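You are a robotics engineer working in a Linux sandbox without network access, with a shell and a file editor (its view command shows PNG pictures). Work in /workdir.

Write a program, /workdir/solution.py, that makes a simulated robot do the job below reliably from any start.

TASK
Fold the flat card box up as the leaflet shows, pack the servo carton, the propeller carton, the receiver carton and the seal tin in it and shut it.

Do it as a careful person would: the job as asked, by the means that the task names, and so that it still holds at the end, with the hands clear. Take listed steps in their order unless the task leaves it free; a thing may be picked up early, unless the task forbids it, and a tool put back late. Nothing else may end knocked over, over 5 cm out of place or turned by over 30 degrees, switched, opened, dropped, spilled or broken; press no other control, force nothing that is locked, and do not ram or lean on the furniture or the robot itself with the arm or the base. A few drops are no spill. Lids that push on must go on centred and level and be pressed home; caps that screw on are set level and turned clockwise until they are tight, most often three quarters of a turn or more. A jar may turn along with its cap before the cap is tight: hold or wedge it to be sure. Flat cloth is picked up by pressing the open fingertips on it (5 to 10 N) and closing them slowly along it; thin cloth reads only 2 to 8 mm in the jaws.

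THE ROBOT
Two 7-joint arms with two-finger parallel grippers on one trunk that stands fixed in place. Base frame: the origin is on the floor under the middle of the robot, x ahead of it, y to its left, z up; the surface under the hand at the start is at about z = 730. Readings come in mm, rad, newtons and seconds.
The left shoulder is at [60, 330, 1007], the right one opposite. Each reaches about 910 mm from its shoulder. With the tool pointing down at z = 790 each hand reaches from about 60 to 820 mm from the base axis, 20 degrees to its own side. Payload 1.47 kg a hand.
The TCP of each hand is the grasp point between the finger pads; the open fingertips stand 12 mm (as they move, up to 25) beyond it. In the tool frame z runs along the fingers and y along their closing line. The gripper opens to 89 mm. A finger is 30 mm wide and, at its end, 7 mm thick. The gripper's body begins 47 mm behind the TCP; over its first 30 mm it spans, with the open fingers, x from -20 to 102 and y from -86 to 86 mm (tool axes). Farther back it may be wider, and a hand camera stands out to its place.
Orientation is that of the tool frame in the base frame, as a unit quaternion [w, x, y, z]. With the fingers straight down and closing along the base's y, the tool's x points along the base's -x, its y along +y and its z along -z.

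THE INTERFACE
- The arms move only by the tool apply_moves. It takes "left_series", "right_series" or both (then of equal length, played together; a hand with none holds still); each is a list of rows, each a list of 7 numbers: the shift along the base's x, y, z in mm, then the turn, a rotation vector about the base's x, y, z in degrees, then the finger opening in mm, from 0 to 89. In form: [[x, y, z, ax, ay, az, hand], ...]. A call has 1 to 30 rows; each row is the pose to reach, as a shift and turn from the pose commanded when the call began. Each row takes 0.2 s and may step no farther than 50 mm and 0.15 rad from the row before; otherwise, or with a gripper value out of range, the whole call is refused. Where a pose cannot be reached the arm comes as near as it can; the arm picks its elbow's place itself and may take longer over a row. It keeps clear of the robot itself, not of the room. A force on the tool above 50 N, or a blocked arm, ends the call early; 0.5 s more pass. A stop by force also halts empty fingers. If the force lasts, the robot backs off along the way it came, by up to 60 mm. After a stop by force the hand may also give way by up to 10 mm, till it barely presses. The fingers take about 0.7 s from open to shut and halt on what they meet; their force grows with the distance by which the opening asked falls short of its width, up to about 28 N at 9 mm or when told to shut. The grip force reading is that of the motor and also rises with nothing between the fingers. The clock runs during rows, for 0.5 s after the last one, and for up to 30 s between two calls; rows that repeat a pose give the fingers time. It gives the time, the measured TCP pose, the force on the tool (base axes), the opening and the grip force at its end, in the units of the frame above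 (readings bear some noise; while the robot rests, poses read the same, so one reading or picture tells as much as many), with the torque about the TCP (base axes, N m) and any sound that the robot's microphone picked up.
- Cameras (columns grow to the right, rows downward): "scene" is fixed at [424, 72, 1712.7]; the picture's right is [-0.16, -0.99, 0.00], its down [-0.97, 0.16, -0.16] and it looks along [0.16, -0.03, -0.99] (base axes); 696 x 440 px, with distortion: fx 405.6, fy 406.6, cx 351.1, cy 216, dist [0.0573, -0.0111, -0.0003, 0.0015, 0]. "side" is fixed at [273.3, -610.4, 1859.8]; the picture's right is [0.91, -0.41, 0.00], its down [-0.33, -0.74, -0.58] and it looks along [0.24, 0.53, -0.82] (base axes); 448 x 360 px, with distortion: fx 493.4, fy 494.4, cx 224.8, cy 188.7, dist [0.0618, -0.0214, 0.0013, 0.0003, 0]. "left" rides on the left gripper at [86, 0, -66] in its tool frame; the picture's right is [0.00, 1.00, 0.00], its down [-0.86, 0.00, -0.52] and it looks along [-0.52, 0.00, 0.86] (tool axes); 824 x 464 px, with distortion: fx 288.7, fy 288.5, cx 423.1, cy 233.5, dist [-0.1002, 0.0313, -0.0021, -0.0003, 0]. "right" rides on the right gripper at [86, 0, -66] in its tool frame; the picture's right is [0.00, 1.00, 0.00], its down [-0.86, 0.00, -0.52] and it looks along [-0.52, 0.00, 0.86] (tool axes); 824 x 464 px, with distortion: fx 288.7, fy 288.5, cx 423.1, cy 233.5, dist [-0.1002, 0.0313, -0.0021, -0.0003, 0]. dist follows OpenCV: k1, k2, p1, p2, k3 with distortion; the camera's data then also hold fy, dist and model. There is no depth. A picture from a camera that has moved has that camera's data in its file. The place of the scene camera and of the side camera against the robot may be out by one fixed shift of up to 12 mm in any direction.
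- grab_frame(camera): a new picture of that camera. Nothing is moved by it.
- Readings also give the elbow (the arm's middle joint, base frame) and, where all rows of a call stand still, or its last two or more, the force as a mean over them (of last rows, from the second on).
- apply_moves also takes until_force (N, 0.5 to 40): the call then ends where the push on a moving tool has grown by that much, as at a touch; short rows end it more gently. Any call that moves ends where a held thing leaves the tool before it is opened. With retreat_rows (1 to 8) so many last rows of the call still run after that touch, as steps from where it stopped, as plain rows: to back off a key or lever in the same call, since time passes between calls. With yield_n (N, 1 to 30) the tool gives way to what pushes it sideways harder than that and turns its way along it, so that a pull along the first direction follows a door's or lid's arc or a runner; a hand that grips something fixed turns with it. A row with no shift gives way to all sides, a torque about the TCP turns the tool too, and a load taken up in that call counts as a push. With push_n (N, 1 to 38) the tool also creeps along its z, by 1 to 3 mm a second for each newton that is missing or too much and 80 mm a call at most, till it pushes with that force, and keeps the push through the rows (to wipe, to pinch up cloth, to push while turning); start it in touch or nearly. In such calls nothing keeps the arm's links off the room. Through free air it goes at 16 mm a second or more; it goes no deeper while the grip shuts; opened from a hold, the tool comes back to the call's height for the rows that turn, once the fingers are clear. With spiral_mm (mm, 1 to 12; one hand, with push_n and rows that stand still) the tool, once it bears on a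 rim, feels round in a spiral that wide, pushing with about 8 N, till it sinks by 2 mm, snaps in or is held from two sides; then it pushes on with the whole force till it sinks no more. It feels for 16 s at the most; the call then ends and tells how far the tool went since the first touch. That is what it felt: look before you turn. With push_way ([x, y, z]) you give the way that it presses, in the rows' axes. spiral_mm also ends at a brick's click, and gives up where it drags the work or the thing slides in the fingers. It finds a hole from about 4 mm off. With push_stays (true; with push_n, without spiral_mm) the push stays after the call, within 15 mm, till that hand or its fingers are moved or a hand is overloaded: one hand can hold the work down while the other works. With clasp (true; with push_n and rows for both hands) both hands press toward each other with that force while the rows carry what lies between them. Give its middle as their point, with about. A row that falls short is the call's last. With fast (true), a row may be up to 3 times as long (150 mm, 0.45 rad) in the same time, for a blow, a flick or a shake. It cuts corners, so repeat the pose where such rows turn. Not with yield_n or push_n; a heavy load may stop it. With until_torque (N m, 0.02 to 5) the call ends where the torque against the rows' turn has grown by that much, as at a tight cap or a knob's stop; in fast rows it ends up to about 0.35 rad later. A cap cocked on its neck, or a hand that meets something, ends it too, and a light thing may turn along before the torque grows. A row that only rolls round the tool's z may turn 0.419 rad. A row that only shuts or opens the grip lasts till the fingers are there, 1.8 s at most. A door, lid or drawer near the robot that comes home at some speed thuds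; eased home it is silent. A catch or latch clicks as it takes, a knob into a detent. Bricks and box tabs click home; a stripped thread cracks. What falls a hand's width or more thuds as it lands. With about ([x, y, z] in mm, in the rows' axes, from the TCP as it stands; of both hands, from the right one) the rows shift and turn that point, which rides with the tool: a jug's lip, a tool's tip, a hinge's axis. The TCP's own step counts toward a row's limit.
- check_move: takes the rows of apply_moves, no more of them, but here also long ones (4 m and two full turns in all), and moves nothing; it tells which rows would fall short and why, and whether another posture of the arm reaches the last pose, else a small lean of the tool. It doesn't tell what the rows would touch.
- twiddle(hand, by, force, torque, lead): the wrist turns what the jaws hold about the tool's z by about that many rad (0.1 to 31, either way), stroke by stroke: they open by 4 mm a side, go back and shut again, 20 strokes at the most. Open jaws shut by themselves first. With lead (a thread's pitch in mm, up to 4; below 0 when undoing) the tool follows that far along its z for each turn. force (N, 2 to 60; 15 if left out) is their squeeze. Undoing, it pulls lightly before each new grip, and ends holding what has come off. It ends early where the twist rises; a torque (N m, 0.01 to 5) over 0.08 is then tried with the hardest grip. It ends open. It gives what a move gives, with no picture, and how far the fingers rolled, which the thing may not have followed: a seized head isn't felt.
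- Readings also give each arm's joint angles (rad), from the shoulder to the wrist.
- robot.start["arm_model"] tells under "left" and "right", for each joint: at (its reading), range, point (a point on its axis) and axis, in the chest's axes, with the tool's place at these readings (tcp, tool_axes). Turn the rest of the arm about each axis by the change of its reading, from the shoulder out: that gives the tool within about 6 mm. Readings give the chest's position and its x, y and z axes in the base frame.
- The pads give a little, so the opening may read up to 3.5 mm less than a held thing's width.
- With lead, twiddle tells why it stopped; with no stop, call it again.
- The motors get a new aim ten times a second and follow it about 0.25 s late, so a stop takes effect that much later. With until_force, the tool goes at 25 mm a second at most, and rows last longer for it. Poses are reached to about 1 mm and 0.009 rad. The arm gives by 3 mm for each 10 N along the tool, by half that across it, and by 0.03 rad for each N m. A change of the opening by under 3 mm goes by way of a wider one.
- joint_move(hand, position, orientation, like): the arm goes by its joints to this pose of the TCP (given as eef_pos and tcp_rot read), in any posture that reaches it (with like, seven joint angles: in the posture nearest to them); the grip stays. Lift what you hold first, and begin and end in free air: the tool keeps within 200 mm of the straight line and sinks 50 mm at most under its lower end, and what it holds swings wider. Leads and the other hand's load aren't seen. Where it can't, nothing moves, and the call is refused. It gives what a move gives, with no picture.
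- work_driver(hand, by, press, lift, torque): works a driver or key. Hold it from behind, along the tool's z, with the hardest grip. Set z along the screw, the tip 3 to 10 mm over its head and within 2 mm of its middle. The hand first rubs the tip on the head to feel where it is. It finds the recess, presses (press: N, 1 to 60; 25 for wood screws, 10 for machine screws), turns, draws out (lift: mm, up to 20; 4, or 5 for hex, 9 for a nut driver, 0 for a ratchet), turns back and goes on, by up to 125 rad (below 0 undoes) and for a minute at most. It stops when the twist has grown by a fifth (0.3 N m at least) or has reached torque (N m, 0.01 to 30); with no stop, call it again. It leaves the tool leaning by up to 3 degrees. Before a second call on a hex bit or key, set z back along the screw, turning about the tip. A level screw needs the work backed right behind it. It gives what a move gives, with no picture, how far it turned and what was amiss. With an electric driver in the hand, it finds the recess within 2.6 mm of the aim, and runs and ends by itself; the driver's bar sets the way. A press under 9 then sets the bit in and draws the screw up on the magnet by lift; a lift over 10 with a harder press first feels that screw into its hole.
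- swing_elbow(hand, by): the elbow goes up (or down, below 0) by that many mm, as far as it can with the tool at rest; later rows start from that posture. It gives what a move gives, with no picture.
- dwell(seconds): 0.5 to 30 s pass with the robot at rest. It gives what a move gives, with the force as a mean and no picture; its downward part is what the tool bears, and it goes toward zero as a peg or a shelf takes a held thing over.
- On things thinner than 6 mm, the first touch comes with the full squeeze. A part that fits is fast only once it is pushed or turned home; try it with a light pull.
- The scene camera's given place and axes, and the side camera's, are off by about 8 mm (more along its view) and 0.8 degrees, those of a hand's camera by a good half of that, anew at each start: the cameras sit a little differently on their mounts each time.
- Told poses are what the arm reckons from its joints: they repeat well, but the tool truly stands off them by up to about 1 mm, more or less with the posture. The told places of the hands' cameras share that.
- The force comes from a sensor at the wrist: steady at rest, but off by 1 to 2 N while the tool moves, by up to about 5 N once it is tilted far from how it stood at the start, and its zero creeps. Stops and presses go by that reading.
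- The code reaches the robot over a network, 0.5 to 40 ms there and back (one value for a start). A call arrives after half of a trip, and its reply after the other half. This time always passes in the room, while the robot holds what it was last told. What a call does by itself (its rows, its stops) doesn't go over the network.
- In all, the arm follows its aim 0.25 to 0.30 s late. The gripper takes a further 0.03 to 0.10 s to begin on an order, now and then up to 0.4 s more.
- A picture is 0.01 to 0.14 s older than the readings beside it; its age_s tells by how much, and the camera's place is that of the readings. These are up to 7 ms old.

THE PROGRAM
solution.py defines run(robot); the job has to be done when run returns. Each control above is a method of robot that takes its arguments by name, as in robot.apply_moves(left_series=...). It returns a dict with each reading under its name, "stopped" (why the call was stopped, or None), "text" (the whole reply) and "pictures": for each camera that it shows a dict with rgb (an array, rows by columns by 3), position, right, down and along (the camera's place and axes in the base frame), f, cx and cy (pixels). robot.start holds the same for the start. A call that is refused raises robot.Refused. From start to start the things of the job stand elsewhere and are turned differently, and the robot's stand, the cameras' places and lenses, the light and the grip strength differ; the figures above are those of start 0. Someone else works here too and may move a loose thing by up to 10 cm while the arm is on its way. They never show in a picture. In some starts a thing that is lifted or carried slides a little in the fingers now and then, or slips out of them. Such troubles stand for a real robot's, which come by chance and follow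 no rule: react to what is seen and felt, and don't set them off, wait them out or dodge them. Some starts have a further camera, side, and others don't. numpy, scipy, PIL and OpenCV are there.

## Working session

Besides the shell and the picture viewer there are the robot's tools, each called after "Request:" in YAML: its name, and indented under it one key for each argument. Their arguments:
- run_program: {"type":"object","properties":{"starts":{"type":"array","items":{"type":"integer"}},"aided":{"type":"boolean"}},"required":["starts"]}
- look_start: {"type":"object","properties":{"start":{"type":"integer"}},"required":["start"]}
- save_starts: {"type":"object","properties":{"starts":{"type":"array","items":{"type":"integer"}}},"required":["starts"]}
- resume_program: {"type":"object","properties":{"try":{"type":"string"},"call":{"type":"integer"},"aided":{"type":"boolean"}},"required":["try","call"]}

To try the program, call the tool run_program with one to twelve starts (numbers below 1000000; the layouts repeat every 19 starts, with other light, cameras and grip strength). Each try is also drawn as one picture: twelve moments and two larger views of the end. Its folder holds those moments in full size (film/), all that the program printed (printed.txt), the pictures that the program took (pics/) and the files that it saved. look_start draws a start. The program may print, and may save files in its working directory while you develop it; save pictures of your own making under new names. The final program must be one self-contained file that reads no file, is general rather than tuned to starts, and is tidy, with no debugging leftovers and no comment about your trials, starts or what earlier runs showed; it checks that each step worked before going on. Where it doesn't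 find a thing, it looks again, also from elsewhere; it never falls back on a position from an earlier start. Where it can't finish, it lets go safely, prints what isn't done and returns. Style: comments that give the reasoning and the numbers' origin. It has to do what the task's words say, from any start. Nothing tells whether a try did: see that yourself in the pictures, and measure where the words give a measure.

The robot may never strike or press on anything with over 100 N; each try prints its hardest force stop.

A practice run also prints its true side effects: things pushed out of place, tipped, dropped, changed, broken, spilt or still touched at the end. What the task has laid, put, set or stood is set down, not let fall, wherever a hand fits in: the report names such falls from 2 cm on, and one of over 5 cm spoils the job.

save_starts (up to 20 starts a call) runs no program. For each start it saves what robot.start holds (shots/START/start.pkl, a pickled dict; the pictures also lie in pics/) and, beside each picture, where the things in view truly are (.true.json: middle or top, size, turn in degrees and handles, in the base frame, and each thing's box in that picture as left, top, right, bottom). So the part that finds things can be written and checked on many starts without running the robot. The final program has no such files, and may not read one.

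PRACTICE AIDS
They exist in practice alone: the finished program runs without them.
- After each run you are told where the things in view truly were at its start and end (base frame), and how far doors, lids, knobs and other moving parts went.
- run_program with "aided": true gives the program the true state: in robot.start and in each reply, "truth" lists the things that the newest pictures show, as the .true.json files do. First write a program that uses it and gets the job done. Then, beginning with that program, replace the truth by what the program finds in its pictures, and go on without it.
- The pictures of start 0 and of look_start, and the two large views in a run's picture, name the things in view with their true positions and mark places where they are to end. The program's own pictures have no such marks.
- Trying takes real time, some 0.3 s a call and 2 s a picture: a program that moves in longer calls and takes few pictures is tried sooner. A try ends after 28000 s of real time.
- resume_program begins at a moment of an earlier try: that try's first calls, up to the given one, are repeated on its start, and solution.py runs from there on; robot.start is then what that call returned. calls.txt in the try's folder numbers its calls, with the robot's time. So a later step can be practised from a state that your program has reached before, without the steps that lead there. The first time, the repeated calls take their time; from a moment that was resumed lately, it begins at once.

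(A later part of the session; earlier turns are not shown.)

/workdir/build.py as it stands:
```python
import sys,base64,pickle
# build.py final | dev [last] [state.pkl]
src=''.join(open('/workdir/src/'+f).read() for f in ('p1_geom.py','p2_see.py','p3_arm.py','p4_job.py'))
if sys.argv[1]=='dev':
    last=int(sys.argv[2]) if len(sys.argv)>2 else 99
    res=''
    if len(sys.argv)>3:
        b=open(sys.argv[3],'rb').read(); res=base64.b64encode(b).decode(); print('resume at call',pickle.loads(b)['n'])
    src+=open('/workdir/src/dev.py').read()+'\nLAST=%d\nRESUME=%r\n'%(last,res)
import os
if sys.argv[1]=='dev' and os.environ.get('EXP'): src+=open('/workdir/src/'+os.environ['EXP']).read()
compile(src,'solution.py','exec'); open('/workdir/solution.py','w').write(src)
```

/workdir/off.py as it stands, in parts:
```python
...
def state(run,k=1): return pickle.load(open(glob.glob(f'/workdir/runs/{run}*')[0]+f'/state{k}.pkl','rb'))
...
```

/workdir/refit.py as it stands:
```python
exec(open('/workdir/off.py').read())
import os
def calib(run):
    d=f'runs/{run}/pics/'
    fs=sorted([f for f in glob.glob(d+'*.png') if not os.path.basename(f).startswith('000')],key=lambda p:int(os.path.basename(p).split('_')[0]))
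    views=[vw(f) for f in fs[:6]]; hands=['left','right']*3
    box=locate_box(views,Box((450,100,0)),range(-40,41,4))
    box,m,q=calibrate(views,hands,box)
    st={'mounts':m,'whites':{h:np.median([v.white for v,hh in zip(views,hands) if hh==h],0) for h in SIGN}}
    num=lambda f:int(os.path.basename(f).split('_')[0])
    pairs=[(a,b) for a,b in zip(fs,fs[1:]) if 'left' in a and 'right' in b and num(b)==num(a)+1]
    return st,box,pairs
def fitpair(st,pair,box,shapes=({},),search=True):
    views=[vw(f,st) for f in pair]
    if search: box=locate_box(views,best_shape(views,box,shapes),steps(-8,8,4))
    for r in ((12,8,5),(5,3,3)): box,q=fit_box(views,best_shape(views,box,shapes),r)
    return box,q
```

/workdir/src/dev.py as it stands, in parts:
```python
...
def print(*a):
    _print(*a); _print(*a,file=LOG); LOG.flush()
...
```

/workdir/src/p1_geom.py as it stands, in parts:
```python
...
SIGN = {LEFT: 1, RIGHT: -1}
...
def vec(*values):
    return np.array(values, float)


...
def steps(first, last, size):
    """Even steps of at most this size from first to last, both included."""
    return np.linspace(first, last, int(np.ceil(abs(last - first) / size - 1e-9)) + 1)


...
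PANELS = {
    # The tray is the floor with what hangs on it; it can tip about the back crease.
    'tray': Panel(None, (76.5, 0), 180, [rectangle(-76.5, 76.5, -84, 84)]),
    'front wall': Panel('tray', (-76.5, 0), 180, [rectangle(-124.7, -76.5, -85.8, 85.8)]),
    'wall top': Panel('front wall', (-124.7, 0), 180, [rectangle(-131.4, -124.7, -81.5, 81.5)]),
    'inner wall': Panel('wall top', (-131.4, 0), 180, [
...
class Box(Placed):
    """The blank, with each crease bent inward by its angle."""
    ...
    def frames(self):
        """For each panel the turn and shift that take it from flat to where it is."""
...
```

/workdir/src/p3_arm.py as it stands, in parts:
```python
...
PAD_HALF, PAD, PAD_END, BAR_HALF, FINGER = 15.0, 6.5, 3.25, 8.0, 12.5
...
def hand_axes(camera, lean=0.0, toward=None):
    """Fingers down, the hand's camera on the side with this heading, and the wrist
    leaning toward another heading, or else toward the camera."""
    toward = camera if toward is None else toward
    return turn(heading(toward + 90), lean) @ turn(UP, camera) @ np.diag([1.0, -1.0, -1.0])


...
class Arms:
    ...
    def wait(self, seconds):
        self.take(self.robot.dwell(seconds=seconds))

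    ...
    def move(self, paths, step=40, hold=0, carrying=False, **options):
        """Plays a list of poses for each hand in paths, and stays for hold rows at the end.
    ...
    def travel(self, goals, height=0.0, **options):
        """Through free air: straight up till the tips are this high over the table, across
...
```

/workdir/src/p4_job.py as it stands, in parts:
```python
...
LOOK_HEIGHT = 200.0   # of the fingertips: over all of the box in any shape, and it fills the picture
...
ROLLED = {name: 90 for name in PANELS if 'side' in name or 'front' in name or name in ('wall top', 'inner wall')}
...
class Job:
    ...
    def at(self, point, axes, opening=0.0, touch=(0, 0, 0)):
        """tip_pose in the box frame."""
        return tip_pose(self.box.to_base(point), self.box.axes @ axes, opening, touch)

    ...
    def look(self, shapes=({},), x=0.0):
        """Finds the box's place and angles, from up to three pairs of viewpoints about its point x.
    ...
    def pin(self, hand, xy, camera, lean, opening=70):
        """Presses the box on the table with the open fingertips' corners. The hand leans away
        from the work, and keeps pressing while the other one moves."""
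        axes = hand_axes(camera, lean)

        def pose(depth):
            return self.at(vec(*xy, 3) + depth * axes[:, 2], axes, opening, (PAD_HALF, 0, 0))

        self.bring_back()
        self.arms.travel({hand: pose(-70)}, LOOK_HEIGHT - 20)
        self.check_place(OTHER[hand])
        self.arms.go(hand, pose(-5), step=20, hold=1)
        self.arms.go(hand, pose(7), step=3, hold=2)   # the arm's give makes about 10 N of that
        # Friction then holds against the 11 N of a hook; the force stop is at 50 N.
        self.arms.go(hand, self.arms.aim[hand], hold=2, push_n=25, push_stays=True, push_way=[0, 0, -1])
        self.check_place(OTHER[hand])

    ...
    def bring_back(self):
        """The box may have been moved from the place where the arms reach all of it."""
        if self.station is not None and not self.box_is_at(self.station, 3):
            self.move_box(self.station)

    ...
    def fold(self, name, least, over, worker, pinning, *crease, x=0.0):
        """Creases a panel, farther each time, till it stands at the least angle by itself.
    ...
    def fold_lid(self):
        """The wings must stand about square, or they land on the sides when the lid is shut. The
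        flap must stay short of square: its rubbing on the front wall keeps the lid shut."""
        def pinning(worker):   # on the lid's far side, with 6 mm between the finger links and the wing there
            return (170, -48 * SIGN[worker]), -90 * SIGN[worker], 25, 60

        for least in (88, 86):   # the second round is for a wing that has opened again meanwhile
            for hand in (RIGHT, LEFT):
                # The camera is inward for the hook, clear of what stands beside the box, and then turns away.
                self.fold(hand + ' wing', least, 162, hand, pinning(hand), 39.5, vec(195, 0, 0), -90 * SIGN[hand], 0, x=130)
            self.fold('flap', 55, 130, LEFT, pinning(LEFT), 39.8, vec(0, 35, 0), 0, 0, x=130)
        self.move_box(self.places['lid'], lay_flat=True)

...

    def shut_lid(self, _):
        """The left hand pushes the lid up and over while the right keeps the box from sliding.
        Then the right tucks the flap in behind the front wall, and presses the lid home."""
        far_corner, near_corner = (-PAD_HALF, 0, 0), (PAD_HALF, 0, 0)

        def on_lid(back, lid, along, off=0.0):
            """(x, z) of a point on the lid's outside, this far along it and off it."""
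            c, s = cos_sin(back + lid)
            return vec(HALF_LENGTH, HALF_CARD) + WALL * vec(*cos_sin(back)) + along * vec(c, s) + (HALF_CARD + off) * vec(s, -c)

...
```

Request:
run_program:
  starts: [404,69,56,45,60,57,72,74]
  aided: true

```text
start 404: the program ran to its end; ended at 942 s after 406 calls; force stops 0; side effects: none; picture: runs/052_start404/film.png
truly, at the start (base frame, mm): flat card box middle [424.0, 156.0, 731.0], turned -75.0 degrees; servo carton middle [282.0, -158.0, 740.0], turned 179.0 degrees; flat card box inside top [426.0, 156.0, 733.0], turned -75.0 degrees; propeller carton middle [406.0, -58.0, 739.0], turned -86.0 degrees; receiver carton middle [595.0, 0.0, 739.0], turned 20.0 degrees; seal tin middle [561.0, -84.0, 739.0], turned -161.0 degrees; flat card box back wall middle [522.0, 182.0, 731.0], turned to -0.0 degrees (shut 90.0, open 0.0); flat card box right side middle [453.0, 52.0, 731.0], turned to 0.0 degrees (shut 90.0, open 0.0); flat card box front wall middle [327.0, 130.0, 731.0], turned to -0.0 degrees (shut 90.0, open 0.0); flat card box left side middle [396.0, 260.0, 731.0], turned to 0.0 degrees (shut 90.0, open 0.0); flat card box right back ear middle [549.0, 78.0, 731.0], turned to 0.0 degrees (shut 90.0, open 0.0); flat card box wall top middle [301.0, 123.0, 731.0], turned to 0.0 degrees (shut 90.0, open 0.0); flat card box left back ear middle [493.0, 286.0, 731.0], turned to 0.0 degrees (shut 90.0, open 0.0); flat card box right front ear middle [354.0, 25.0, 731.0], turned to -0.0 degrees (shut 90.0, open 0.0); flat card box left front ear middle [297.0, 234.0, 731.0], turned to -0.0 degrees (shut 90.0, open 0.0); flat card box inner wall middle [275.0, 116.0, 731.0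], turned to 0.0 degrees (shut 90.0, open 0.0)
truly, at the end (base frame, mm): flat card box middle [423.0, 109.0, 731.0], turned -90.0 degrees; servo carton middle [395.0, 144.0, 743.0], turned 179.0 degrees; flat card box inside top [424.0, 109.0, 733.0], turned -90.0 degrees; propeller carton middle [454.0, 145.0, 742.0], turned -91.0 degrees; receiver carton middle [393.0, 79.0, 742.0], turned -1.0 degrees; seal tin middle [452.0, 75.0, 742.0], turned 174.0 degrees; flat card box right lid wing middle [426.0, 30.0, 761.0], turned to 91.5 degrees (shut 90.0, open 0.0); flat card box left lid wing middle [427.0, 188.0, 761.0], turned to 92.8 degrees (shut 90.0, open 0.0); flat card box right side middle [422.0, 25.0, 756.0], turned to 89.8 degrees (shut 90.0, open 0.0); flat card box left side middle [423.0, 193.0, 756.0], turned to 89.9 degrees (shut 90.0, open 0.0); flat card box left back ear middle [496.0, 166.0, 755.0], turned to 89.4 degrees (shut 90.0, open 0.0); flat card box right back ear middle [496.0, 52.0, 756.0], turned to 89.4 degrees (shut 90.0, open 0.0); flat card box lid middle [430.0, 109.0, 780.0], turned to 92.4 degrees (shut 90.0, open 0.0); flat card box right front ear middle [349.0, 55.0, 756.0], turned to 89.6 degrees (shut 90.0, open 0.0); flat card box left front ear middle [349.0, 164.0, 756.0], turned to 89.6 degrees (shut 90.0, open 0.0); flat card box wall top middle [349.0, 109.0, 780.0], turned to 84.9 degrees (shut 90.0, open 0.0)
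truly, parts that move: flat card box back wall turns from 90 (shut) to 0 (open) degrees: -0 at the start, -0.1 to 90.5 on the way, 87.4 at the end; flat card box right side turns from 90 (shut) to 0 (open) degrees: 0 at the start, 0 to 146.7 on the way, 89.8 at the end; flat card box front wall turns from 90 (shut) to 0 (open) degrees: -0 at the start, -0 to 90.6 on the way, 89.4 at the end; flat card box left side turns from 90 (shut) to 0 (open) degrees: 0 at the start, 0 to 149.5 on the way, 89.9 at the end; flat card box right back ear turns from 90 (shut) to 0 (open) degrees: 0 at the start, -28 to 152.8 on the way, 89.4 at the end; flat card box wall top turns from 90 (shut) to 0 (open) degrees: 0 at the start, 0 to 98.2 on the way, 84.9 at the end; flat card box left back ear turns from 90 (shut) to 0 (open) degrees: 0 at the start, -40.4 to 151.4 on the way, 89.4 at the end; flat card box right front ear turns from 90 (shut) to 0 (open) degrees: -0 at the start, -28.1 to 152.4 on the way, 89.6 at the end
ALL DONE
end calls 406 t=942 real 949 (423,109,0) t0 LS=90 RS=90 FW=89 BW=87 LBE=89 LFE=90 RFE=90 RBE=89 WT=85 IW=94 LID=92 FL=87 LW=93 RW=92

start 69: the program ran to its end; ended at 929 s after 405 calls; force stops 0; side effects: none; picture: runs/052_start69/film.png
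truly, at the start (base frame, mm): flat card box middle [389.0, 165.0, 731.0], turned -98.0 degrees; servo carton middle [286.0, -154.0, 740.0], turned -1.0 degrees; flat card box inside top [391.0, 165.0, 733.0], turned -98.0 degrees; propeller carton middle [384.0, -30.0, 739.0], turned 79.0 degrees; receiver carton middle [414.0, -125.0, 739.0], turned -109.0 degrees; seal tin middle [565.0, -91.0, 739.0], turned -49.0 degrees; flat card box left lid wing middle [600.0, 234.0, 731.0], turned to 0.0 degrees (shut 90.0, open 0.0); flat card box left back ear middle [504.0, 258.0, 731.0], turned to 0.0 degrees (shut 90.0, open 0.0); blue test plug middle [437.0, 367.0, 736.0], turned 90.0 degrees; blue test plug middle [437.0, 413.0, 736.0], turned 90.0 degrees; flat card box left side middle [404.0, 272.0, 731.0], turned to 0.0 degrees (shut 90.0, open 0.0); flat card box lid middle [584.0, 137.0, 731.0], turned to 0.0 degrees (shut 90.0, open 0.0); flat card box back wall middle [489.0, 151.0, 731.0], turned to -0.0 degrees (shut 90.0, open 0.0); yellow test plug middle [437.0, 462.0, 736.0], turned 90.0 degrees; flat card box lid flap middle [674.0, 125.0, 731.0], turned to 0.0 degrees (shut 90.0, open 0.0); yellow test plug middle [437.0, 508.0, 736.0], turned 90.0 degrees
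truly, at the end (base frame, mm): flat card box middle [421.0, 110.0, 731.0], turned -90.0 degrees; servo carton middle [394.0, 79.0, 743.0], turned 0.0 degrees; flat card box inside top [422.0, 110.0, 733.0], turned -90.0 degrees; propeller carton middle [453.0, 146.0, 742.0], turned 0.0 degrees; receiver carton middle [395.0, 144.0, 742.0], turned 179.0 degrees; seal tin middle [453.0, 77.0, 742.0], turned -79.0 degrees; flat card box right lid wing middle [425.0, 31.0, 760.0], turned to 91.5 degrees (shut 90.0, open 0.0); flat card box left lid wing middle [425.0, 189.0, 760.0], turned to 93.8 degrees (shut 90.0, open 0.0); flat card box right side middle [421.0, 26.0, 756.0], turned to 89.5 degrees (shut 90.0, open 0.0); flat card box left side middle [421.0, 195.0, 756.0], turned to 89.6 degrees (shut 90.0, open 0.0); flat card box left back ear middle [494.0, 168.0, 756.0], turned to 89.4 degrees (shut 90.0, open 0.0); flat card box right back ear middle [494.0, 53.0, 756.0], turned to 89.4 degrees (shut 90.0, open 0.0); flat card box lid middle [428.0, 110.0, 779.0], turned to 93.3 degrees (shut 90.0, open 0.0); flat card box right front ear middle [347.0, 56.0, 756.0], turned to 89.6 degrees (shut 90.0, open 0.0); flat card box left front ear middle [347.0, 165.0, 756.0], turned to 89.6 degrees (shut 90.0, open 0.0); blue test plug middle [437.0, 367.0, 736.0], turned 90.0 degrees
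truly, parts that move: flat card box left lid wing turns from 90 (shut) to 0 (open) degrees: 0 at the start, 0 to 156.9 on the way, 93.8 at the end; flat card box left back ear turns from 90 (shut) to 0 (open) degrees: 0 at the start, -33.3 to 150.1 on the way, 89.4 at the end; flat card box left side turns from 90 (shut) to 0 (open) degrees: 0 at the start, 0 to 147.8 on the way, 89.6 at the end; flat card box lid turns from 90 (shut) to 0 (open) degrees: 0 at the start, -0.5 to 93.3 on the way, 93.3 at the end; flat card box back wall turns from 90 (shut) to 0 (open) degrees: -0 at the start, -0.3 to 90.5 on the way, 87.4 at the end; flat card box lid flap turns from 90 (shut) to 0 (open) degrees: 0 at the start, 0 to 124.9 on the way, 86.4 at the end; flat card box left front ear turns from 90 (shut) to 0 (open) degrees: -0 at the start, -33.4 to 149.7 on the way, 89.6 at the end; flat card box right side turns from 90 (shut) to 0 (open) degrees: 0 at the start, 0 to 146.7 on the way, 89.5 at the end
ALL DONE
end calls 405 t=929 real 900 (421,110,0) t0 LS=90 RS=90 FW=89 BW=87 LBE=89 LFE=90 RFE=90 RBE=89 WT=86 IW=93 LID=93 FL=86 LW=94 RW=92

start 56: the program ran to its end; ended at 931 s after 400 calls; force stops 0; side effects: none; picture: runs/052_start56/film.png
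truly, at the start (base frame, mm): flat card box middle [362.0, 238.0, 731.0], turned -86.0 degrees; servo carton middle [274.0, -16.0, 740.0], turned 115.0 degrees; flat card box inside top [364.0, 238.0, 733.0], turned -86.0 degrees; propeller carton middle [397.0, 0.0, 739.0], turned 10.0 degrees; receiver carton middle [648.0, 21.0, 739.0], turned -3.0 degrees; seal tin middle [518.0, -8.0, 739.0], turned -132.0 degrees; flat card box left back ear middle [455.0, 353.0, 731.0], turned to 0.0 degrees (shut 90.0, open 0.0); blue test plug middle [437.0, 467.0, 736.0], turned 90.0 degrees; flat card box left side middle [355.0, 346.0, 731.0], turned to 0.0 degrees (shut 90.0, open 0.0); flat card box left lid wing middle [555.0, 349.0, 731.0], turned to 0.0 degrees (shut 90.0, open 0.0); blue test plug middle [437.0, 513.0, 736.0], turned 90.0 degrees; flat card box right back ear middle [469.0, 137.0, 731.0], turned to 0.0 degrees (shut 90.0, open 0.0); flat card box back wall middle [463.0, 245.0, 731.0], turned to -0.0 degrees (shut 90.0, open 0.0); blue test lead middle [342.0, 491.0, 733.0]; flat card box right side middle [369.0, 130.0, 731.0], turned to 0.0 degrees (shut 90.0, open 0.0); yellow test plug middle [437.0, 562.0, 736.0], turned 90.0 degrees
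truly, at the end (base frame, mm): flat card box middle [425.0, 110.0, 731.0], turned -90.0 degrees; servo carton middle [399.0, 141.0, 743.0], turned 0.0 degrees; flat card box inside top [426.0, 110.0, 733.0], turned -90.0 degrees; propeller carton middle [457.0, 144.0, 742.0], turned -1.0 degrees; receiver carton middle [397.0, 78.0, 742.0], turned 0.0 degrees; seal tin middle [457.0, 75.0, 742.0], turned -163.0 degrees; flat card box right lid wing middle [429.0, 31.0, 760.0], turned to 91.9 degrees (shut 90.0, open 0.0); flat card box left lid wing middle [429.0, 189.0, 760.0], turned to 92.4 degrees (shut 90.0, open 0.0); flat card box right side middle [425.0, 26.0, 756.0], turned to 89.3 degrees (shut 90.0, open 0.0); flat card box left side middle [425.0, 194.0, 756.0], turned to 89.7 degrees (shut 90.0, open 0.0); flat card box right back ear middle [498.0, 53.0, 756.0], turned to 90.5 degrees (shut 90.0, open 0.0); flat card box left back ear middle [498.0, 167.0, 756.0], turned to 89.4 degrees (shut 90.0, open 0.0); flat card box lid middle [432.0, 110.0, 779.0], turned to 93.1 degrees (shut 90.0, open 0.0); flat card box right front ear middle [351.0, 55.0, 756.0], turned to 89.6 degrees (shut 90.0, open 0.0); flat card box left front ear middle [351.0, 165.0, 756.0], turned to 89.6 degrees (shut 90.0, open 0.0); flat card box wall top middle [351.0, 110.0, 780.0], turned to 85.7 degrees (shut 90.0, open 0.0)
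truly, parts that move: flat card box left back ear turns from 90 (shut) to 0 (open) degrees: 0 at the start, -31.8 to 151.3 on the way, 89.4 at the end; flat card box left side turns from 90 (shut) to 0 (open) degrees: 0 at the start, 0 to 147.5 on the way, 89.7 at the end; flat card box left lid wing turns from 90 (shut) to 0 (open) degrees: 0 at the start, 0 to 154.4 on the way, 92.4 at the end; flat card box right back ear turns from 90 (shut) to 0 (open) degrees: 0 at the start, -27.9 to 156.5 on the way, 90.5 at the end; flat card box back wall turns from 90 (shut) to 0 (open) degrees: -0 at the start, -0.2 to 90.5 on the way, 87.5 at the end; flat card box right side turns from 90 (shut) to 0 (open) degrees: 0 at the start, 0 to 146.7 on the way, 89.3 at the end; flat card box left front ear turns from 90 (shut) to 0 (open) degrees: -0 at the start, -31.9 to 147.6 on the way, 89.6 at the end; flat card box front wall turns from 90 (shut) to 0 (open) degrees: -0 at the start, -0 to 90.5 on the way, 89.4 at the end
ALL DONE
end calls 400 t=931 real 938 (425,110,0) t0 LS=90 RS=89 FW=89 BW=88 LBE=89 LFE=90 RFE=90 RBE=90 WT=86 IW=93 LID=93 FL=87 LW=92 RW=92

start 45: the program ran to its end; ended at 947 s after 414 calls; force stops 0; side effects: none; picture: runs/052_start45/film.png
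truly, at the start (base frame, mm): flat card box middle [498.0, 75.0, 731.0], turned -103.0 degrees; servo carton middle [376.0, -257.0, 740.0], turned -18.0 degrees; flat card box inside top [500.0, 75.0, 733.0], turned -103.0 degrees; propeller carton middle [422.0, -117.0, 739.0], turned -89.0 degrees; receiver carton middle [484.0, -111.0, 739.0], turned -82.0 degrees; seal tin middle [632.0, -196.0, 739.0], turned 23.0 degrees; flat card box left side middle [523.0, 180.0, 731.0], turned to 0.0 degrees (shut 90.0, open 0.0); flat card box left back ear middle [621.0, 157.0, 731.0], turned to 0.0 degrees (shut 90.0, open 0.0); blue test plug middle [487.0, 267.0, 736.0], turned 90.0 degrees; flat card box left front ear middle [423.0, 203.0, 731.0], turned to -0.0 degrees (shut 90.0, open 0.0); flat card box back wall middle [597.0, 52.0, 731.0], turned to -0.0 degrees (shut 90.0, open 0.0); blue test plug middle [487.0, 313.0, 736.0], turned 90.0 degrees; flat card box front wall middle [400.0, 98.0, 731.0], turned to -0.0 degrees (shut 90.0, open 0.0); flat card box wall top middle [374.0, 104.0, 731.0], turned to -0.0 degrees (shut 90.0, open 0.0); blue test lead middle [392.0, 291.0, 733.0]; flat card box left lid wing middle [715.0, 125.0, 731.0], turned to 0.0 degrees (shut 90.0, open 0.0)
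truly, at the end (base frame, mm): flat card box middle [426.0, 74.0, 731.0], turned -90.0 degrees; servo carton middle [401.0, 41.0, 743.0], turned 0.0 degrees; flat card box inside top [428.0, 74.0, 733.0], turned -90.0 degrees; propeller carton middle [459.0, 108.0, 742.0], turned -90.0 degrees; receiver carton middle [399.0, 105.0, 742.0], turned -180.0 degrees; seal tin middle [459.0, 38.0, 742.0], turned 7.0 degrees; flat card box left lid wing middle [430.0, 152.0, 761.0], turned to 92.9 degrees (shut 90.0, open 0.0); flat card box right lid wing middle [430.0, -5.0, 761.0], turned to 92.3 degrees (shut 90.0, open 0.0); flat card box left side middle [426.0, 158.0, 756.0], turned to 89.6 degrees (shut 90.0, open 0.0); flat card box right side middle [426.0, -10.0, 756.0], turned to 90.0 degrees (shut 90.0, open 0.0); blue test plug middle [487.0, 267.0, 736.0], turned 90.0 degrees; flat card box left back ear middle [499.0, 131.0, 756.0], turned to 89.4 degrees (shut 90.0, open 0.0); flat card box right back ear middle [500.0, 17.0, 755.0], turned to 89.4 degrees (shut 90.0, open 0.0); flat card box lid middle [433.0, 74.0, 779.0], turned to 92.8 degrees (shut 90.0, open 0.0); flat card box left front ear middle [352.0, 129.0, 756.0], turned to 89.6 degrees (shut 90.0, open 0.0); flat card box right front ear middle [353.0, 19.0, 756.0], turned to 89.6 degrees (shut 90.0, open 0.0)
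truly, parts that move: flat card box left side turns from 90 (shut) to 0 (open) degrees: 0 at the start, 0 to 146.7 on the way, 89.6 at the end; flat card box left back ear turns from 90 (shut) to 0 (open) degrees: 0 at the start, -27.9 to 151 on the way, 89.4 at the end; flat card box left front ear turns from 90 (shut) to 0 (open) degrees: -0 at the start, -27.9 to 150.5 on the way, 89.6 at the end; flat card box back wall turns from 90 (shut) to 0 (open) degrees: -0 at the start, -0.2 to 90.5 on the way, 87.4 at the end; flat card box front wall turns from 90 (shut) to 0 (open) degrees: -0 at the start, -0 to 90.6 on the way, 89.4 at the end; flat card box wall top turns from 90 (shut) to 0 (open) degrees: -0 at the start, -0 to 98.6 on the way, 86.1 at the end; flat card box left lid wing turns from 90 (shut) to 0 (open) degrees: 0 at the start, 0 to 155.1 on the way, 92.9 at the end; flat card box right side turns from 90 (shut) to 0 (open) degrees: 0 at the start, 0 to 146.6 on the way, 90 at the end
ALL DONE
end calls 414 t=947 real 954 (426,74,0) t0 LS=90 RS=90 FW=89 BW=87 LBE=89 LFE=90 RFE=90 RBE=89 WT=86 IW=93 LID=93 FL=87 LW=93 RW=92

start 60: the program ran to its end; ended at 942 s after 409 calls; force stops 0; side effects: none; picture: runs/052_start60/film.png
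truly, at the start (base frame, mm): flat card box middle [399.0, 28.0, 731.0], turned -99.0 degrees; servo carton middle [384.0, -225.0, 740.0], turned 179.0 degrees; flat card box inside top [401.0, 28.0, 733.0], turned -99.0 degrees; propeller carton middle [438.0, -156.0, 739.0], turned -107.0 degrees; receiver carton middle [551.0, -195.0, 739.0], turned 49.0 degrees; seal tin middle [712.0, -149.0, 739.0], turned -67.0 degrees; flat card box left side middle [416.0, 135.0, 731.0], turned to 0.0 degrees (shut 90.0, open 0.0); flat card box left back ear middle [515.0, 119.0, 731.0], turned to 0.0 degrees (shut 90.0, open 0.0); flat card box back wall middle [499.0, 13.0, 731.0], turned to -0.0 degrees (shut 90.0, open 0.0); flat card box left front ear middle [315.0, 151.0, 731.0], turned to -0.0 degrees (shut 90.0, open 0.0); blue test plug middle [487.0, 267.0, 736.0], turned 90.0 degrees; flat card box front wall middle [300.0, 44.0, 731.0], turned to -0.0 degrees (shut 90.0, open 0.0); flat card box left lid wing middle [611.0, 94.0, 731.0], turned to 0.0 degrees (shut 90.0, open 0.0); blue test lead middle [392.0, 291.0, 733.0]; flat card box wall top middle [273.0, 48.0, 731.0], turned to -0.0 degrees (shut 90.0, open 0.0); blue test plug middle [487.0, 313.0, 736.0], turned 90.0 degrees
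truly, at the end (base frame, mm): flat card box middle [425.0, 27.0, 731.0], turned -90.0 degrees; servo carton middle [400.0, 58.0, 743.0], turned -180.0 degrees; flat card box inside top [427.0, 27.0, 733.0], turned -90.0 degrees; propeller carton middle [459.0, 62.0, 742.0], turned -90.0 degrees; receiver carton middle [399.0, -6.0, 742.0], turned 0.0 degrees; seal tin middle [458.0, -8.0, 742.0], turned -89.0 degrees; flat card box right lid wing middle [429.0, -52.0, 760.0], turned to 93.2 degrees (shut 90.0, open 0.0); flat card box left lid wing middle [429.0, 105.0, 760.0], turned to 93.6 degrees (shut 90.0, open 0.0); flat card box right side middle [425.0, -57.0, 756.0], turned to 90.3 degrees (shut 90.0, open 0.0); flat card box left side middle [425.0, 111.0, 756.0], turned to 89.8 degrees (shut 90.0, open 0.0); flat card box right back ear middle [498.0, -30.0, 755.0], turned to 89.4 degrees (shut 90.0, open 0.0); flat card box left back ear middle [498.0, 84.0, 756.0], turned to 89.4 degrees (shut 90.0, open 0.0); flat card box lid middle [432.0, 27.0, 779.0], turned to 93.2 degrees (shut 90.0, open 0.0); flat card box right front ear middle [352.0, -28.0, 755.0], turned to 89.6 degrees (shut 90.0, open 0.0); flat card box left front ear middle [351.0, 82.0, 756.0], turned to 89.6 degrees (shut 90.0, open 0.0); blue test plug middle [487.0, 267.0, 736.0], turned 90.0 degrees
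truly, parts that move: flat card box left side turns from 90 (shut) to 0 (open) degrees: 0 at the start, 0 to 146.7 on the way, 89.8 at the end; flat card box left back ear turns from 90 (shut) to 0 (open) degrees: 0 at the start, -28 to 150.3 on the way, 89.4 at the end; flat card box back wall turns from 90 (shut) to 0 (open) degrees: -0 at the start, -0.1 to 90.5 on the way, 87.4 at the end; flat card box left front ear turns from 90 (shut) to 0 (open) degrees: -0 at the start, -28.1 to 149 on the way, 89.6 at the end; flat card box front wall turns from 90 (shut) to 0 (open) degrees: -0 at the start, -0 to 90.6 on the way, 89.4 at the end; flat card box left lid wing turns from 90 (shut) to 0 (open) degrees: 0 at the start, 0 to 156.3 on the way, 93.6 at the end; flat card box wall top turns from 90 (shut) to 0 (open) degrees: -0 at the start, -0 to 98 on the way, 85.1 at the end; flat card box right side turns from 90 (shut) to 0 (open) degrees: 0 at the start, 0 to 148.8 on the way, 90.3 at the end
ALL DONE
end calls 409 t=942 real 903 (425,27,0) t0 LS=90 RS=90 FW=89 BW=87 LBE=89 LFE=90 RFE=90 RBE=89 WT=85 IW=94 LID=93 FL=86 LW=94 RW=93

start 57: the program ran to its end; ended at 944 s after 407 calls; force stops 0; side effects: none; picture: runs/052_start57/film.png
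truly, at the start (base frame, mm): flat card box middle [508.0, 117.0, 731.0], turned -85.0 degrees; servo carton middle [469.0, -164.0, 740.0], turned -42.0 degrees; flat card box inside top [510.0, 117.0, 733.0], turned -85.0 degrees; propeller carton middle [607.0, -109.0, 739.0], turned -103.0 degrees; receiver carton middle [793.0, -35.0, 739.0], turned 106.0 degrees; seal tin middle [678.0, -80.0, 739.0], turned 170.0 degrees; flat card box front wall middle [408.0, 108.0, 731.0], turned to -0.0 degrees (shut 90.0, open 0.0); flat card box wall top middle [380.0, 106.0, 731.0], turned to -0.0 degrees (shut 90.0, open 0.0); flat card box left front ear middle [396.0, 216.0, 731.0], turned to -0.0 degrees (shut 90.0, open 0.0); flat card box left side middle [498.0, 225.0, 731.0], turned to 0.0 degrees (shut 90.0, open 0.0); flat card box inner wall middle [353.0, 103.0, 731.0], turned to 0.0 degrees (shut 90.0, open 0.0); flat card box right front ear middle [416.0, 0.0, 731.0], turned to -0.0 degrees (shut 90.0, open 0.0); flat card box right side middle [518.0, 10.0, 731.0], turned to 0.0 degrees (shut 90.0, open 0.0); flat card box back wall middle [608.0, 126.0, 731.0], turned to -0.0 degrees (shut 90.0, open 0.0); flat card box left back ear middle [598.0, 234.0, 731.0], turned to 0.0 degrees (shut 90.0, open 0.0); flat card box right back ear middle [618.0, 19.0, 731.0], turned to 0.0 degrees (shut 90.0, open 0.0)
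truly, at the end (base frame, mm): flat card box middle [429.0, 110.0, 731.0], turned -90.0 degrees; servo carton middle [400.0, 141.0, 743.0], turned 1.0 degrees; flat card box inside top [431.0, 110.0, 733.0], turned -90.0 degrees; propeller carton middle [460.0, 144.0, 742.0], turned -90.0 degrees; receiver carton middle [403.0, 77.0, 742.0], turned 0.0 degrees; seal tin middle [459.0, 74.0, 742.0], turned 143.0 degrees; flat card box right lid wing middle [433.0, 31.0, 760.0], turned to 91.7 degrees (shut 90.0, open 0.0); flat card box left lid wing middle [433.0, 188.0, 760.0], turned to 93.5 degrees (shut 90.0, open 0.0); flat card box right side middle [429.0, 26.0, 756.0], turned to 89.9 degrees (shut 90.0, open 0.0); flat card box left side middle [429.0, 194.0, 756.0], turned to 89.7 degrees (shut 90.0, open 0.0); flat card box right back ear middle [502.0, 53.0, 756.0], turned to 89.5 degrees (shut 90.0, open 0.0); flat card box left back ear middle [502.0, 167.0, 756.0], turned to 89.4 degrees (shut 90.0, open 0.0); flat card box right front ear middle [356.0, 55.0, 756.0], turned to 89.6 degrees (shut 90.0, open 0.0); flat card box lid middle [436.0, 110.0, 779.0], turned to 93.1 degrees (shut 90.0, open 0.0); flat card box left front ear middle [355.0, 164.0, 756.0], turned to 89.6 degrees (shut 90.0, open 0.0); flat card box wall top middle [355.0, 109.0, 780.0], turned to 85.0 degrees (shut 90.0, open 0.0)
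truly, parts that move: flat card box front wall turns from 90 (shut) to 0 (open) degrees: -0 at the start, -0 to 90.5 on the way, 89.4 at the end; flat card box wall top turns from 90 (shut) to 0 (open) degrees: -0 at the start, -0 to 97.7 on the way, 85 at the end; flat card box left front ear turns from 90 (shut) to 0 (open) degrees: -0 at the start, -27.9 to 148.6 on the way, 89.6 at the end; flat card box left side turns from 90 (shut) to 0 (open) degrees: 0 at the start, 0 to 146.6 on the way, 89.7 at the end; flat card box inner wall turns from 90 (shut) to 0 (open) degrees: 0 at the start, 0 to 109.4 on the way, 94.2 at the end; flat card box right front ear turns from 90 (shut) to 0 (open) degrees: -0 at the start, -27.9 to 149.5 on the way, 89.6 at the end; flat card box right side turns from 90 (shut) to 0 (open) degrees: 0 at the start, 0 to 146.6 on the way, 89.9 at the end; flat card box back wall turns from 90 (shut) to 0 (open) degrees: -0 at the start, -0.2 to 90.5 on the way, 87.4 at the end
ALL DONE
end calls 407 t=944 real 946 (429,110,0) t0 LS=90 RS=90 FW=89 BW=87 LBE=89 LFE=90 RFE=90 RBE=90 WT=85 IW=94 LID=93 FL=86 LW=94 RW=92

start 72: the program ran to its end; ended at 963 s after 418 calls; force stops 0; side effects: none; picture: runs/052_start72/film.png
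truly, at the start (base frame, mm): flat card box middle [497.0, 269.0, 731.0], turned -107.0 degrees; servo carton middle [311.0, 117.0, 740.0], turned -35.0 degrees; flat card box inside top [499.0, 269.0, 733.0], turned -107.0 degrees; propeller carton middle [398.0, -25.0, 739.0], turned 169.0 degrees; receiver carton middle [695.0, -2.0, 739.0], turned -119.0 degrees; seal tin middle [490.0, 35.0, 739.0], turned 170.0 degrees; flat card box left front ear middle [429.0, 402.0, 731.0], turned to -0.0 degrees (shut 90.0, open 0.0); blue test plug middle [487.0, 467.0, 736.0], turned 90.0 degrees; flat card box left side middle [528.0, 373.0, 731.0], turned to 0.0 degrees (shut 90.0, open 0.0); flat card box front wall middle [400.0, 298.0, 731.0], turned to -0.0 degrees (shut 90.0, open 0.0); blue test lead middle [392.0, 491.0, 733.0]; blue test plug middle [487.0, 513.0, 736.0], turned 90.0 degrees; flat card box wall top middle [374.0, 306.0, 731.0], turned to -0.0 degrees (shut 90.0, open 0.0); flat card box inner wall middle [348.0, 313.0, 731.0], turned to -0.0 degrees (shut 90.0, open 0.0); yellow test plug middle [487.0, 562.0, 736.0], turned 90.0 degrees; flat card box left back ear middle [624.0, 344.0, 731.0], turned to 0.0 degrees (shut 90.0, open 0.0)
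truly, at the end (base frame, mm): flat card box middle [425.0, 109.0, 731.0], turned -90.0 degrees; servo carton middle [398.0, 141.0, 743.0], turned -180.0 degrees; flat card box inside top [427.0, 109.0, 733.0], turned -90.0 degrees; propeller carton middle [457.0, 75.0, 742.0], turned 90.0 degrees; seal tin middle [456.0, 145.0, 742.0], turned 124.0 degrees; flat card box right lid wing middle [429.0, 30.0, 761.0], turned to 91.5 degrees (shut 90.0, open 0.0); flat card box left lid wing middle [429.0, 188.0, 761.0], turned to 92.9 degrees (shut 90.0, open 0.0); flat card box right side middle [425.0, 25.0, 756.0], turned to 89.3 degrees (shut 90.0, open 0.0); flat card box left side middle [425.0, 194.0, 756.0], turned to 89.5 degrees (shut 90.0, open 0.0); flat card box right back ear middle [499.0, 52.0, 756.0], turned to 89.4 degrees (shut 90.0, open 0.0); flat card box lid middle [432.0, 109.0, 779.0], turned to 92.7 degrees (shut 90.0, open 0.0); flat card box left back ear middle [498.0, 167.0, 756.0], turned to 89.4 degrees (shut 90.0, open 0.0); flat card box right front ear middle [352.0, 54.0, 756.0], turned to 89.6 degrees (shut 90.0, open 0.0); flat card box left front ear middle [351.0, 164.0, 756.0], turned to 89.6 degrees (shut 90.0, open 0.0); flat card box wall top middle [351.0, 109.0, 780.0], turned to 85.9 degrees (shut 90.0, open 0.0); flat card box lid flap middle [360.0, 109.0, 760.0], turned to 87.0 degrees (shut 90.0, open 0.0)
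truly, parts that move: flat card box left front ear turns from 90 (shut) to 0 (open) degrees: -0 at the start, -31.6 to 148.6 on the way, 89.6 at the end; flat card box left side turns from 90 (shut) to 0 (open) degrees: 0 at the start, 0 to 147.5 on the way, 89.5 at the end; flat card box front wall turns from 90 (shut) to 0 (open) degrees: -0 at the start, -0 to 90.5 on the way, 89.4 at the end; flat card box wall top turns from 90 (shut) to 0 (open) degrees: -0 at the start, -0 to 98 on the way, 85.9 at the end; flat card box inner wall turns from 90 (shut) to 0 (open) degrees: -0 at the start, -0 to 108.8 on the way, 93.2 at the end; flat card box left back ear turns from 90 (shut) to 0 (open) degrees: 0 at the start, -31.5 to 152.8 on the way, 89.4 at the end; flat card box back wall turns from 90 (shut) to 0 (open) degrees: -0 at the start, -0.1 to 90.5 on the way, 87.4 at the end; flat card box right side turns from 90 (shut) to 0 (open) degrees: 0 at the start, 0 to 143.5 on the way, 89.3 at the end
ALL DONE
end calls 418 t=963 real 907 (425,109,0) t0 LS=90 RS=89 FW=89 BW=87 LBE=89 LFE=90 RFE=90 RBE=89 WT=86 IW=93 LID=93 FL=87 LW=93 RW=92

start 74: the program ran to its end; ended at 985 s after 436 calls; force stops 0; side effects: none; picture: runs/052_start74/film.png
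truly, at the start (base frame, mm): flat card box middle [565.0, 140.0, 731.0], turned -77.0 degrees; servo carton middle [359.0, 63.0, 740.0], turned 95.0 degrees; flat card box inside top [567.0, 141.0, 733.0], turned -77.0 degrees; propeller carton middle [797.0, -45.0, 739.0], turned -135.0 degrees; receiver carton middle [432.0, -139.0, 739.0], turned -169.0 degrees; seal tin middle [634.0, -46.0, 739.0], turned 33.0 degrees; flat card box left front ear middle [441.0, 223.0, 731.0], turned to -0.0 degrees (shut 90.0, open 0.0); flat card box wall top middle [440.0, 112.0, 731.0], turned to -0.0 degrees (shut 90.0, open 0.0); flat card box inner wall middle [414.0, 106.0, 731.0], turned to 0.0 degrees (shut 90.0, open 0.0); flat card box front wall middle [467.0, 118.0, 731.0], turned to -0.0 degrees (shut 90.0, open 0.0); flat card box left side middle [541.0, 246.0, 731.0], turned to 0.0 degrees (shut 90.0, open 0.0); flat card box right front ear middle [489.0, 12.0, 731.0], turned to -0.0 degrees (shut 90.0, open 0.0); flat card box left back ear middle [639.0, 267.0, 731.0], turned to 0.0 degrees (shut 90.0, open 0.0); blue test lead middle [442.0, 441.0, 733.0]; blue test plug middle [537.0, 417.0, 736.0], turned 90.0 degrees; club t-shirt middle [616.0, -384.0, 732.0], its own corners (two of the hem, then the upper outer ends) [[371.0, -239.0, 732.0], [400.0, -570.0, 732.0], [753.0, -626.0, 733.0], [709.0, -123.0, 733.0]], the middle of its top edge [818.0, -366.0, 732.0], 100% lying open
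truly, at the end (base frame, mm): flat card box middle [421.0, 110.0, 731.0], turned -91.0 degrees; servo carton middle [395.0, 144.0, 743.0], turned 0.0 degrees; flat card box inside top [423.0, 110.0, 733.0], turned -91.0 degrees; propeller carton middle [452.0, 77.0, 742.0], turned 179.0 degrees; seal tin middle [453.0, 146.0, 742.0], turned -21.0 degrees; flat card box right lid wing middle [424.0, 31.0, 760.0], turned to 91.2 degrees (shut 90.0, open 0.0); flat card box left lid wing middle [426.0, 189.0, 760.0], turned to 91.9 degrees (shut 90.0, open 0.0); flat card box right side middle [420.0, 26.0, 756.0], turned to 89.8 degrees (shut 90.0, open 0.0); flat card box left side middle [422.0, 195.0, 756.0], turned to 89.7 degrees (shut 90.0, open 0.0); flat card box right back ear middle [494.0, 53.0, 756.0], turned to 89.4 degrees (shut 90.0, open 0.0); flat card box lid middle [428.0, 110.0, 779.0], turned to 93.2 degrees (shut 90.0, open 0.0); flat card box left back ear middle [495.0, 167.0, 756.0], turned to 89.4 degrees (shut 90.0, open 0.0); flat card box right front ear middle [347.0, 56.0, 756.0], turned to 89.6 degrees (shut 90.0, open 0.0); flat card box left front ear middle [348.0, 166.0, 756.0], turned to 89.6 degrees (shut 90.0, open 0.0); flat card box wall top middle [347.0, 111.0, 780.0], turned to 85.4 degrees (shut 90.0, open 0.0); flat card box lid flap middle [356.0, 111.0, 758.0], turned to 86.5 degrees (shut 90.0, open 0.0)
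truly, parts that move: flat card box left front ear turns from 90 (shut) to 0 (open) degrees: -0 at the start, -28.4 to 148.4 on the way, 89.6 at the end; flat card box wall top turns from 90 (shut) to 0 (open) degrees: -0 at the start, -0 to 98 on the way, 85.4 at the end; flat card box inner wall turns from 90 (shut) to 0 (open) degrees: 0 at the start, 0 to 110 on the way, 93.8 at the end; flat card box front wall turns from 90 (shut) to 0 (open) degrees: -0 at the start, -0 to 90.5 on the way, 89.4 at the end; flat card box left side turns from 90 (shut) to 0 (open) degrees: 0 at the start, 0 to 146.8 on the way, 89.7 at the end; flat card box right front ear turns from 90 (shut) to 0 (open) degrees: -0 at the start, -27.9 to 148 on the way, 89.6 at the end; flat card box left back ear turns from 90 (shut) to 0 (open) degrees: 0 at the start, -28.4 to 152.5 on the way, 89.4 at the end; flat card box left lid wing turns from 90 (shut) to 0 (open) degrees: 0 at the start, 0 to 153.6 on the way, 91.9 at the end
ALL DONE
end calls 436 t=985 real 940 (421,110,-1) t0 LS=90 RS=90 FW=89 BW=87 LBE=89 LFE=90 RFE=90 RBE=89 WT=85 IW=94 LID=93 FL=86 LW=92 RW=91
```

```bash
cd /workdir; python3 build.py final; cp solution.py good/sol_052_final.py; rm -rf good/src_052; cp -r src good/src_052; for d in runs/052_*; do echo -n "${d##*_}: "; awk '/==== 6/,/==== 9/' $d/log.txt | awk '/^look/{e=$0; getline; n=split(e,a," "); s=""; for(i=1;i<=n;i++) if(a[i]~/^(RW|LW)=/) s=s a[i] " "; n=split($0,b," "); t=""; for(i=1;i<=n;i++) if(b[i]~/^(RW|LW)=/) t=t substr(b[i],4) " "; printf "%s(%s) | ", s, t}'; echo; done; grep -h "SHORT\|would meet" runs/052_*/log.txt | cut -c1-220 | head -20; grep -h -A1 "withdraw" runs/052_start404/log.txt | cut -c1-150 | head -40
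```

```text
start404: RW=90 (92 ) | LW=92 RW=90 (93 92 ) | LW=92 RW=90 (93 92 ) | LW=91 RW=89 (93 92 ) | LW=91 RW=89 (93 92 ) | LW=91 RW=89 (93 92 ) | 
start45: RW=92 (92 ) | LW=92 RW=92 (93 92 ) | LW=92 RW=93 (93 92 ) | LW=92 RW=92 (93 92 ) | LW=92 RW=92 (93 92 ) | LW=92 RW=92 (93 92 ) | 
start56: RW=90 (92 ) | LW=90 RW=90 (92 92 ) | LW=90 RW=90 (92 92 ) | LW=89 RW=89 (92 92 ) | LW=88 RW=87 (92 92 ) | LW=88 RW=87 (92 92 ) | 
start57: RW=91 (92 ) | LW=93 RW=91 (94 92 ) | LW=92 RW=91 (94 92 ) | LW=92 RW=89 (94 92 ) | LW=92 RW=89 (94 92 ) | LW=92 RW=89 (94 92 ) | 
start60: RW=93 (93 ) | LW=93 RW=93 (94 93 ) | LW=92 RW=93 (94 93 ) | LW=91 RW=91 (94 93 ) | LW=90 RW=91 (94 93 ) | LW=90 RW=90 (94 93 ) | 
start69: RW=90 (92 ) | LW=93 RW=89 (94 92 ) | LW=93 RW=90 (94 92 ) | LW=93 RW=89 (94 92 ) | LW=93 RW=89 (94 92 ) | LW=93 RW=89 (94 92 ) | 
start72: RW=90 (92 ) | LW=92 RW=91 (93 92 ) | LW=91 RW=91 (93 92 ) | LW=92 RW=89 (93 92 ) | LW=91 RW=87 (93 92 ) | LW=91 RW=87 (93 92 ) | 
start74: RW=89 (91 ) | LW=92 RW=89 (92 91 ) | LW=91 RW=89 (92 91 ) | LW=93 RW=89 (92 91 ) | LW=94 RW=90 (92 91 ) | LW=94 RW=89 (92 91 ) | 
   #386 881s shut_lid:1446 L[263.2   4.9 198.5] w0 F[ 0.   0.2 -0.2] E0/-48 SHORT left  row 12 (row 12: the arm is stretched; short by 9.0 mm and 0.035 rad)
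   #387 882s shut_lid:1446 L[263.1   4.7 198.7] w0 F[ 0.   0.2 -0.1] E0/-48 SHORT left  row 1 (row 1: the arm is stretched; short by 9.0 mm and 0.035 rad)
   #48 117s withdraw:976 L[ 1.  41.5 21.4] w70 F[0.  0.2 0.3] STOP stopped in row 4 (left hand): the held thing left the tool; the commanded pose is n
   #49 119s withdraw:976 L[ 1.4 56.7 81.6] w70 F[ 0.   0.2 -0.1]
   #50 120s look:710 L[  1.5  56.5 200.8] w70 F[0.2 0.4 0. ] R[   1.  -122.8  199.9] w0 F[-0.  -0.2 -0.5] E-9/-8
--
   #85 204s withdraw:976 R[  0.2 -42.1  17.9] w70 F[0.7 0.2 0.5]  || (457,159,0) STOP stopped in row 4 (right hand): the held thing left the tool; the
   #86 206s withdraw:976 R[  2.1 -55.5  80.3] w70 F[ 0.2 -0.2 -0.4]
   #87 207s look:710 L[ -0.2 122.9 198.2] w0 F[-0.2  0.1  0. ] R[  2.  -55.5 199.8] w70 F[ 0.1 -0.3 -0.7] E-4/-10
--
   #108 261s withdraw:976 R[  0.1 -42.7  16.9] w70 F[ 0.5 -0.6  1.6]  || (459,161,0) STOP stopped in row 4 (right hand): the held thing left the tool;
   #109 262s withdraw:976 R[  1.5 -53.3  80.3] w70 F[ 0.2  0.1 -0.4]
   #110 264s look:710 L[-106.8   68.5  200.5] w0 F[-0.3  0.3 -0.2] R[  1.7 -53.7 200.2] w70 F[ 0.5 -0.3 -0.6] E-19/-10
--
   #131 320s withdraw:976 L[ 1.9 41.3 19.4] w70 F[-0.2  0.   0.2]  || LFE=87 STOP stopped in row 4 (left hand): the held thing left the tool; the comm
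   #132 322s withdraw:976 L[ 3.3 56.3 83.1] w70 F[-0.1  0.2 -0.3]
   #133 323s look:710 L[  2.8  56.1 200.6] w70 F[ 0.   0.4 -0.1] R[-106.5  -67.7  199.5] w0 F[ 0.5 -0.1  0. ] E-15/1
--
   #168 394s withdraw:976 L[26.2  4.1 17.9] w70 F[0.8 0.3 0.8]  || (463,159,0) WT=71 IW=109 STOP stopped in row 4 (left hand): the held thing left the
   #169 396s withdraw:976 L[48.4  2.9 81.2] w70 F[-0.   0.2 -0.3]  || (464,159,0)
   #170 399s seat_tabs:1284 L[-73.7  60.4  84.8] w0 F[-0.1  0.3 -0.2]  || (463,159,0) WT=72 IW=108
--
   #175 407s withdraw:976 L[-74.3  91.5 114.1] w0 F[-0.3  0.4 -0.3]  || FW=89
   #176 408s look:710 L[-73.7  91.  207.3] w0 F[ 0.1  0.4 -0.5] R[-74.  -24.5 199.4] w25 F[ 0.1 -0.2 -0.1] E-44/8
--
   #206 485s withdraw:976 L[204.7  41.9  16.1] w70 F[0.4 0.8 1. ]  || (372,155,0) STOP stopped in row 4 (left hand): the held thing left the tool; the
   #207 487s withdraw:976 L[207.1  58.   80.2] w70 F[-0.2  0.5 -0.1]
   #208 488s look:710 L[207.4  58.2 200.6] w70 F[-0.2  0.5 -0.7] R[-55.8 -45.7 200.4] w0 F[0.  0.  0.2] E21/4
--
   #234 561s withdraw:976 L[169.7  30.7  19.8] w60 F[0.2 1.  0.5]  || (377,150,2) STOP stopped in row 4 (left hand): the held thing left the tool; the
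   #235 563s withdraw:976 L[173.8  54.3  82.1] w60 F[-0.1  0.6 -0.1]
   #236 564s look:710 L[173.5  54.4 201.3] w60 F[-0.3  0.2 -0.6] R[ 196.1 -115.   198.4] w0 F[-0.2 -0.2 -0.2] E9/-0
--
   #262 639s withdraw:976 R[169.5 -32.2  19.5] w60 F[1.  0.5 1.3] STOP stopped in row 4 (right hand): the held thing left the tool; the commanded pose
   #263 640s withdraw:976 R[171.5 -54.5  79.7] w60 F[ 0.6  0.1 -0.1]
   #264 642s look:710 L[195.5 117.3 199.5] w0 F[0.2 0.3 0. ] R[171.5 -54.2 202.3] w60 F[0.5 0.1 0.1] E5/-10
--
   #288 709s withdraw:976 R[169.6 -32.2  19.9] w60 F[1.  0.7 1.4] STOP stopped in row 4 (right hand): the held thing left the tool; the commanded pose
   #289 711s withdraw:976 R[170.7 -54.2  79.7] w60 F[ 0.3  0.4 -0.2]
   #290 712s look:710 L[306.5  34.7 199.4] w0 F[-0.2 -0.1  0.5] R[171.7 -53.8 202.5] w60 F[0.1 0.4 0.1] E19/-10
```

```bash
cd /workdir && python3 - <<'EOF'
def rep(f, a, b):
    s=open(f).read(); assert s.count(a)==1,(f,a,s.count(a)); open(f,'w').write(s.replace(a,b))
f='src/p4_job.py'
rep(f,"for least in (88, 86):   # the second","for _ in range(2):   # the second")
rep(f,"self.fold(hand + ' wing', least, 162,","self.fold(hand + ' wing', 86, 162,")
rep(f,'''    def shut_lid(self, _):
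''','''    def press_wings(self):
        """Bends the raised lid's wings in again, both at once so that the box stays where it is."""
        def pose(hand, angle):
            axes, shift = Box(self.box.place, {**self.box.angles, hand + ' wing': angle}).frames()[hand + ' wing']
            # A pad's corner bears on the wing's outside, 28 mm from the crease; the lean clears the flap.
            point = axes @ vec(205, SIGN[hand] * (79.5 + 28), 0) + shift
            return self.at(point, hand_axes(90 * SIGN[hand], 30), 0, (-PAD_HALF, 0, 0))

        self.arms.travel({hand: pose(hand, 40) for hand in SIGN}, LOOK_HEIGHT)
        self.arms.move({hand: [pose(hand, a) for a in steps(40, 130, 5)] for hand in SIGN}, hold=2)
        self.arms.wait(20)
        self.arms.move({hand: [pose(hand, a) for a in steps(130, 40, 10)] for hand in SIGN}, hold=1)
        self.look()

    def shut_lid(self, attempt):
''')
rep(f,'''        self.bring_back()
        back = self.box.angles['back wall']
''','''        if attempt:   # a wing that has opened lands on its side wall, and holds the lid up
            self.press_wings()
        self.bring_back()
        back = self.box.angles['back wall']
''')
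EOF
python3 - <<'EOF'
exec(open('/workdir/refit.py').read())
st,box,pairs=calib('051_start404')
A=dict.fromkeys(PANELS,0.0); A.update(ROLLED); A.update({'left back ear':87,'right back ear':87,'back wall':39,'flap':72,'left wing':92,'right wing':81})
P={int(os.path.basename(p[0])[:3]):p for p in pairs}
b,q=fitpair(st,P[424],Box((424,110,0),A),search=False); print(b.place,q)
s=state('052_start404',8)
s.update(st); s.update(n=378,box=(b.place,b.angles),station=s['places']['shut']); print(s['places'],s['loose'])
pickle.dump(s,open('/workdir/s404.pkl','wb'))
EOF
python3 build.py dev 9 s404.pkl
```

```text
[423.65 109.89  -0.62] 0.9574105621805792
{'tray': array([455.  , 155.97,   0.  ]), 'lid': array([370.  , 155.97,   0.  ]), 'shut': array([425., 110.,   0.])} []
resume at call 378
```

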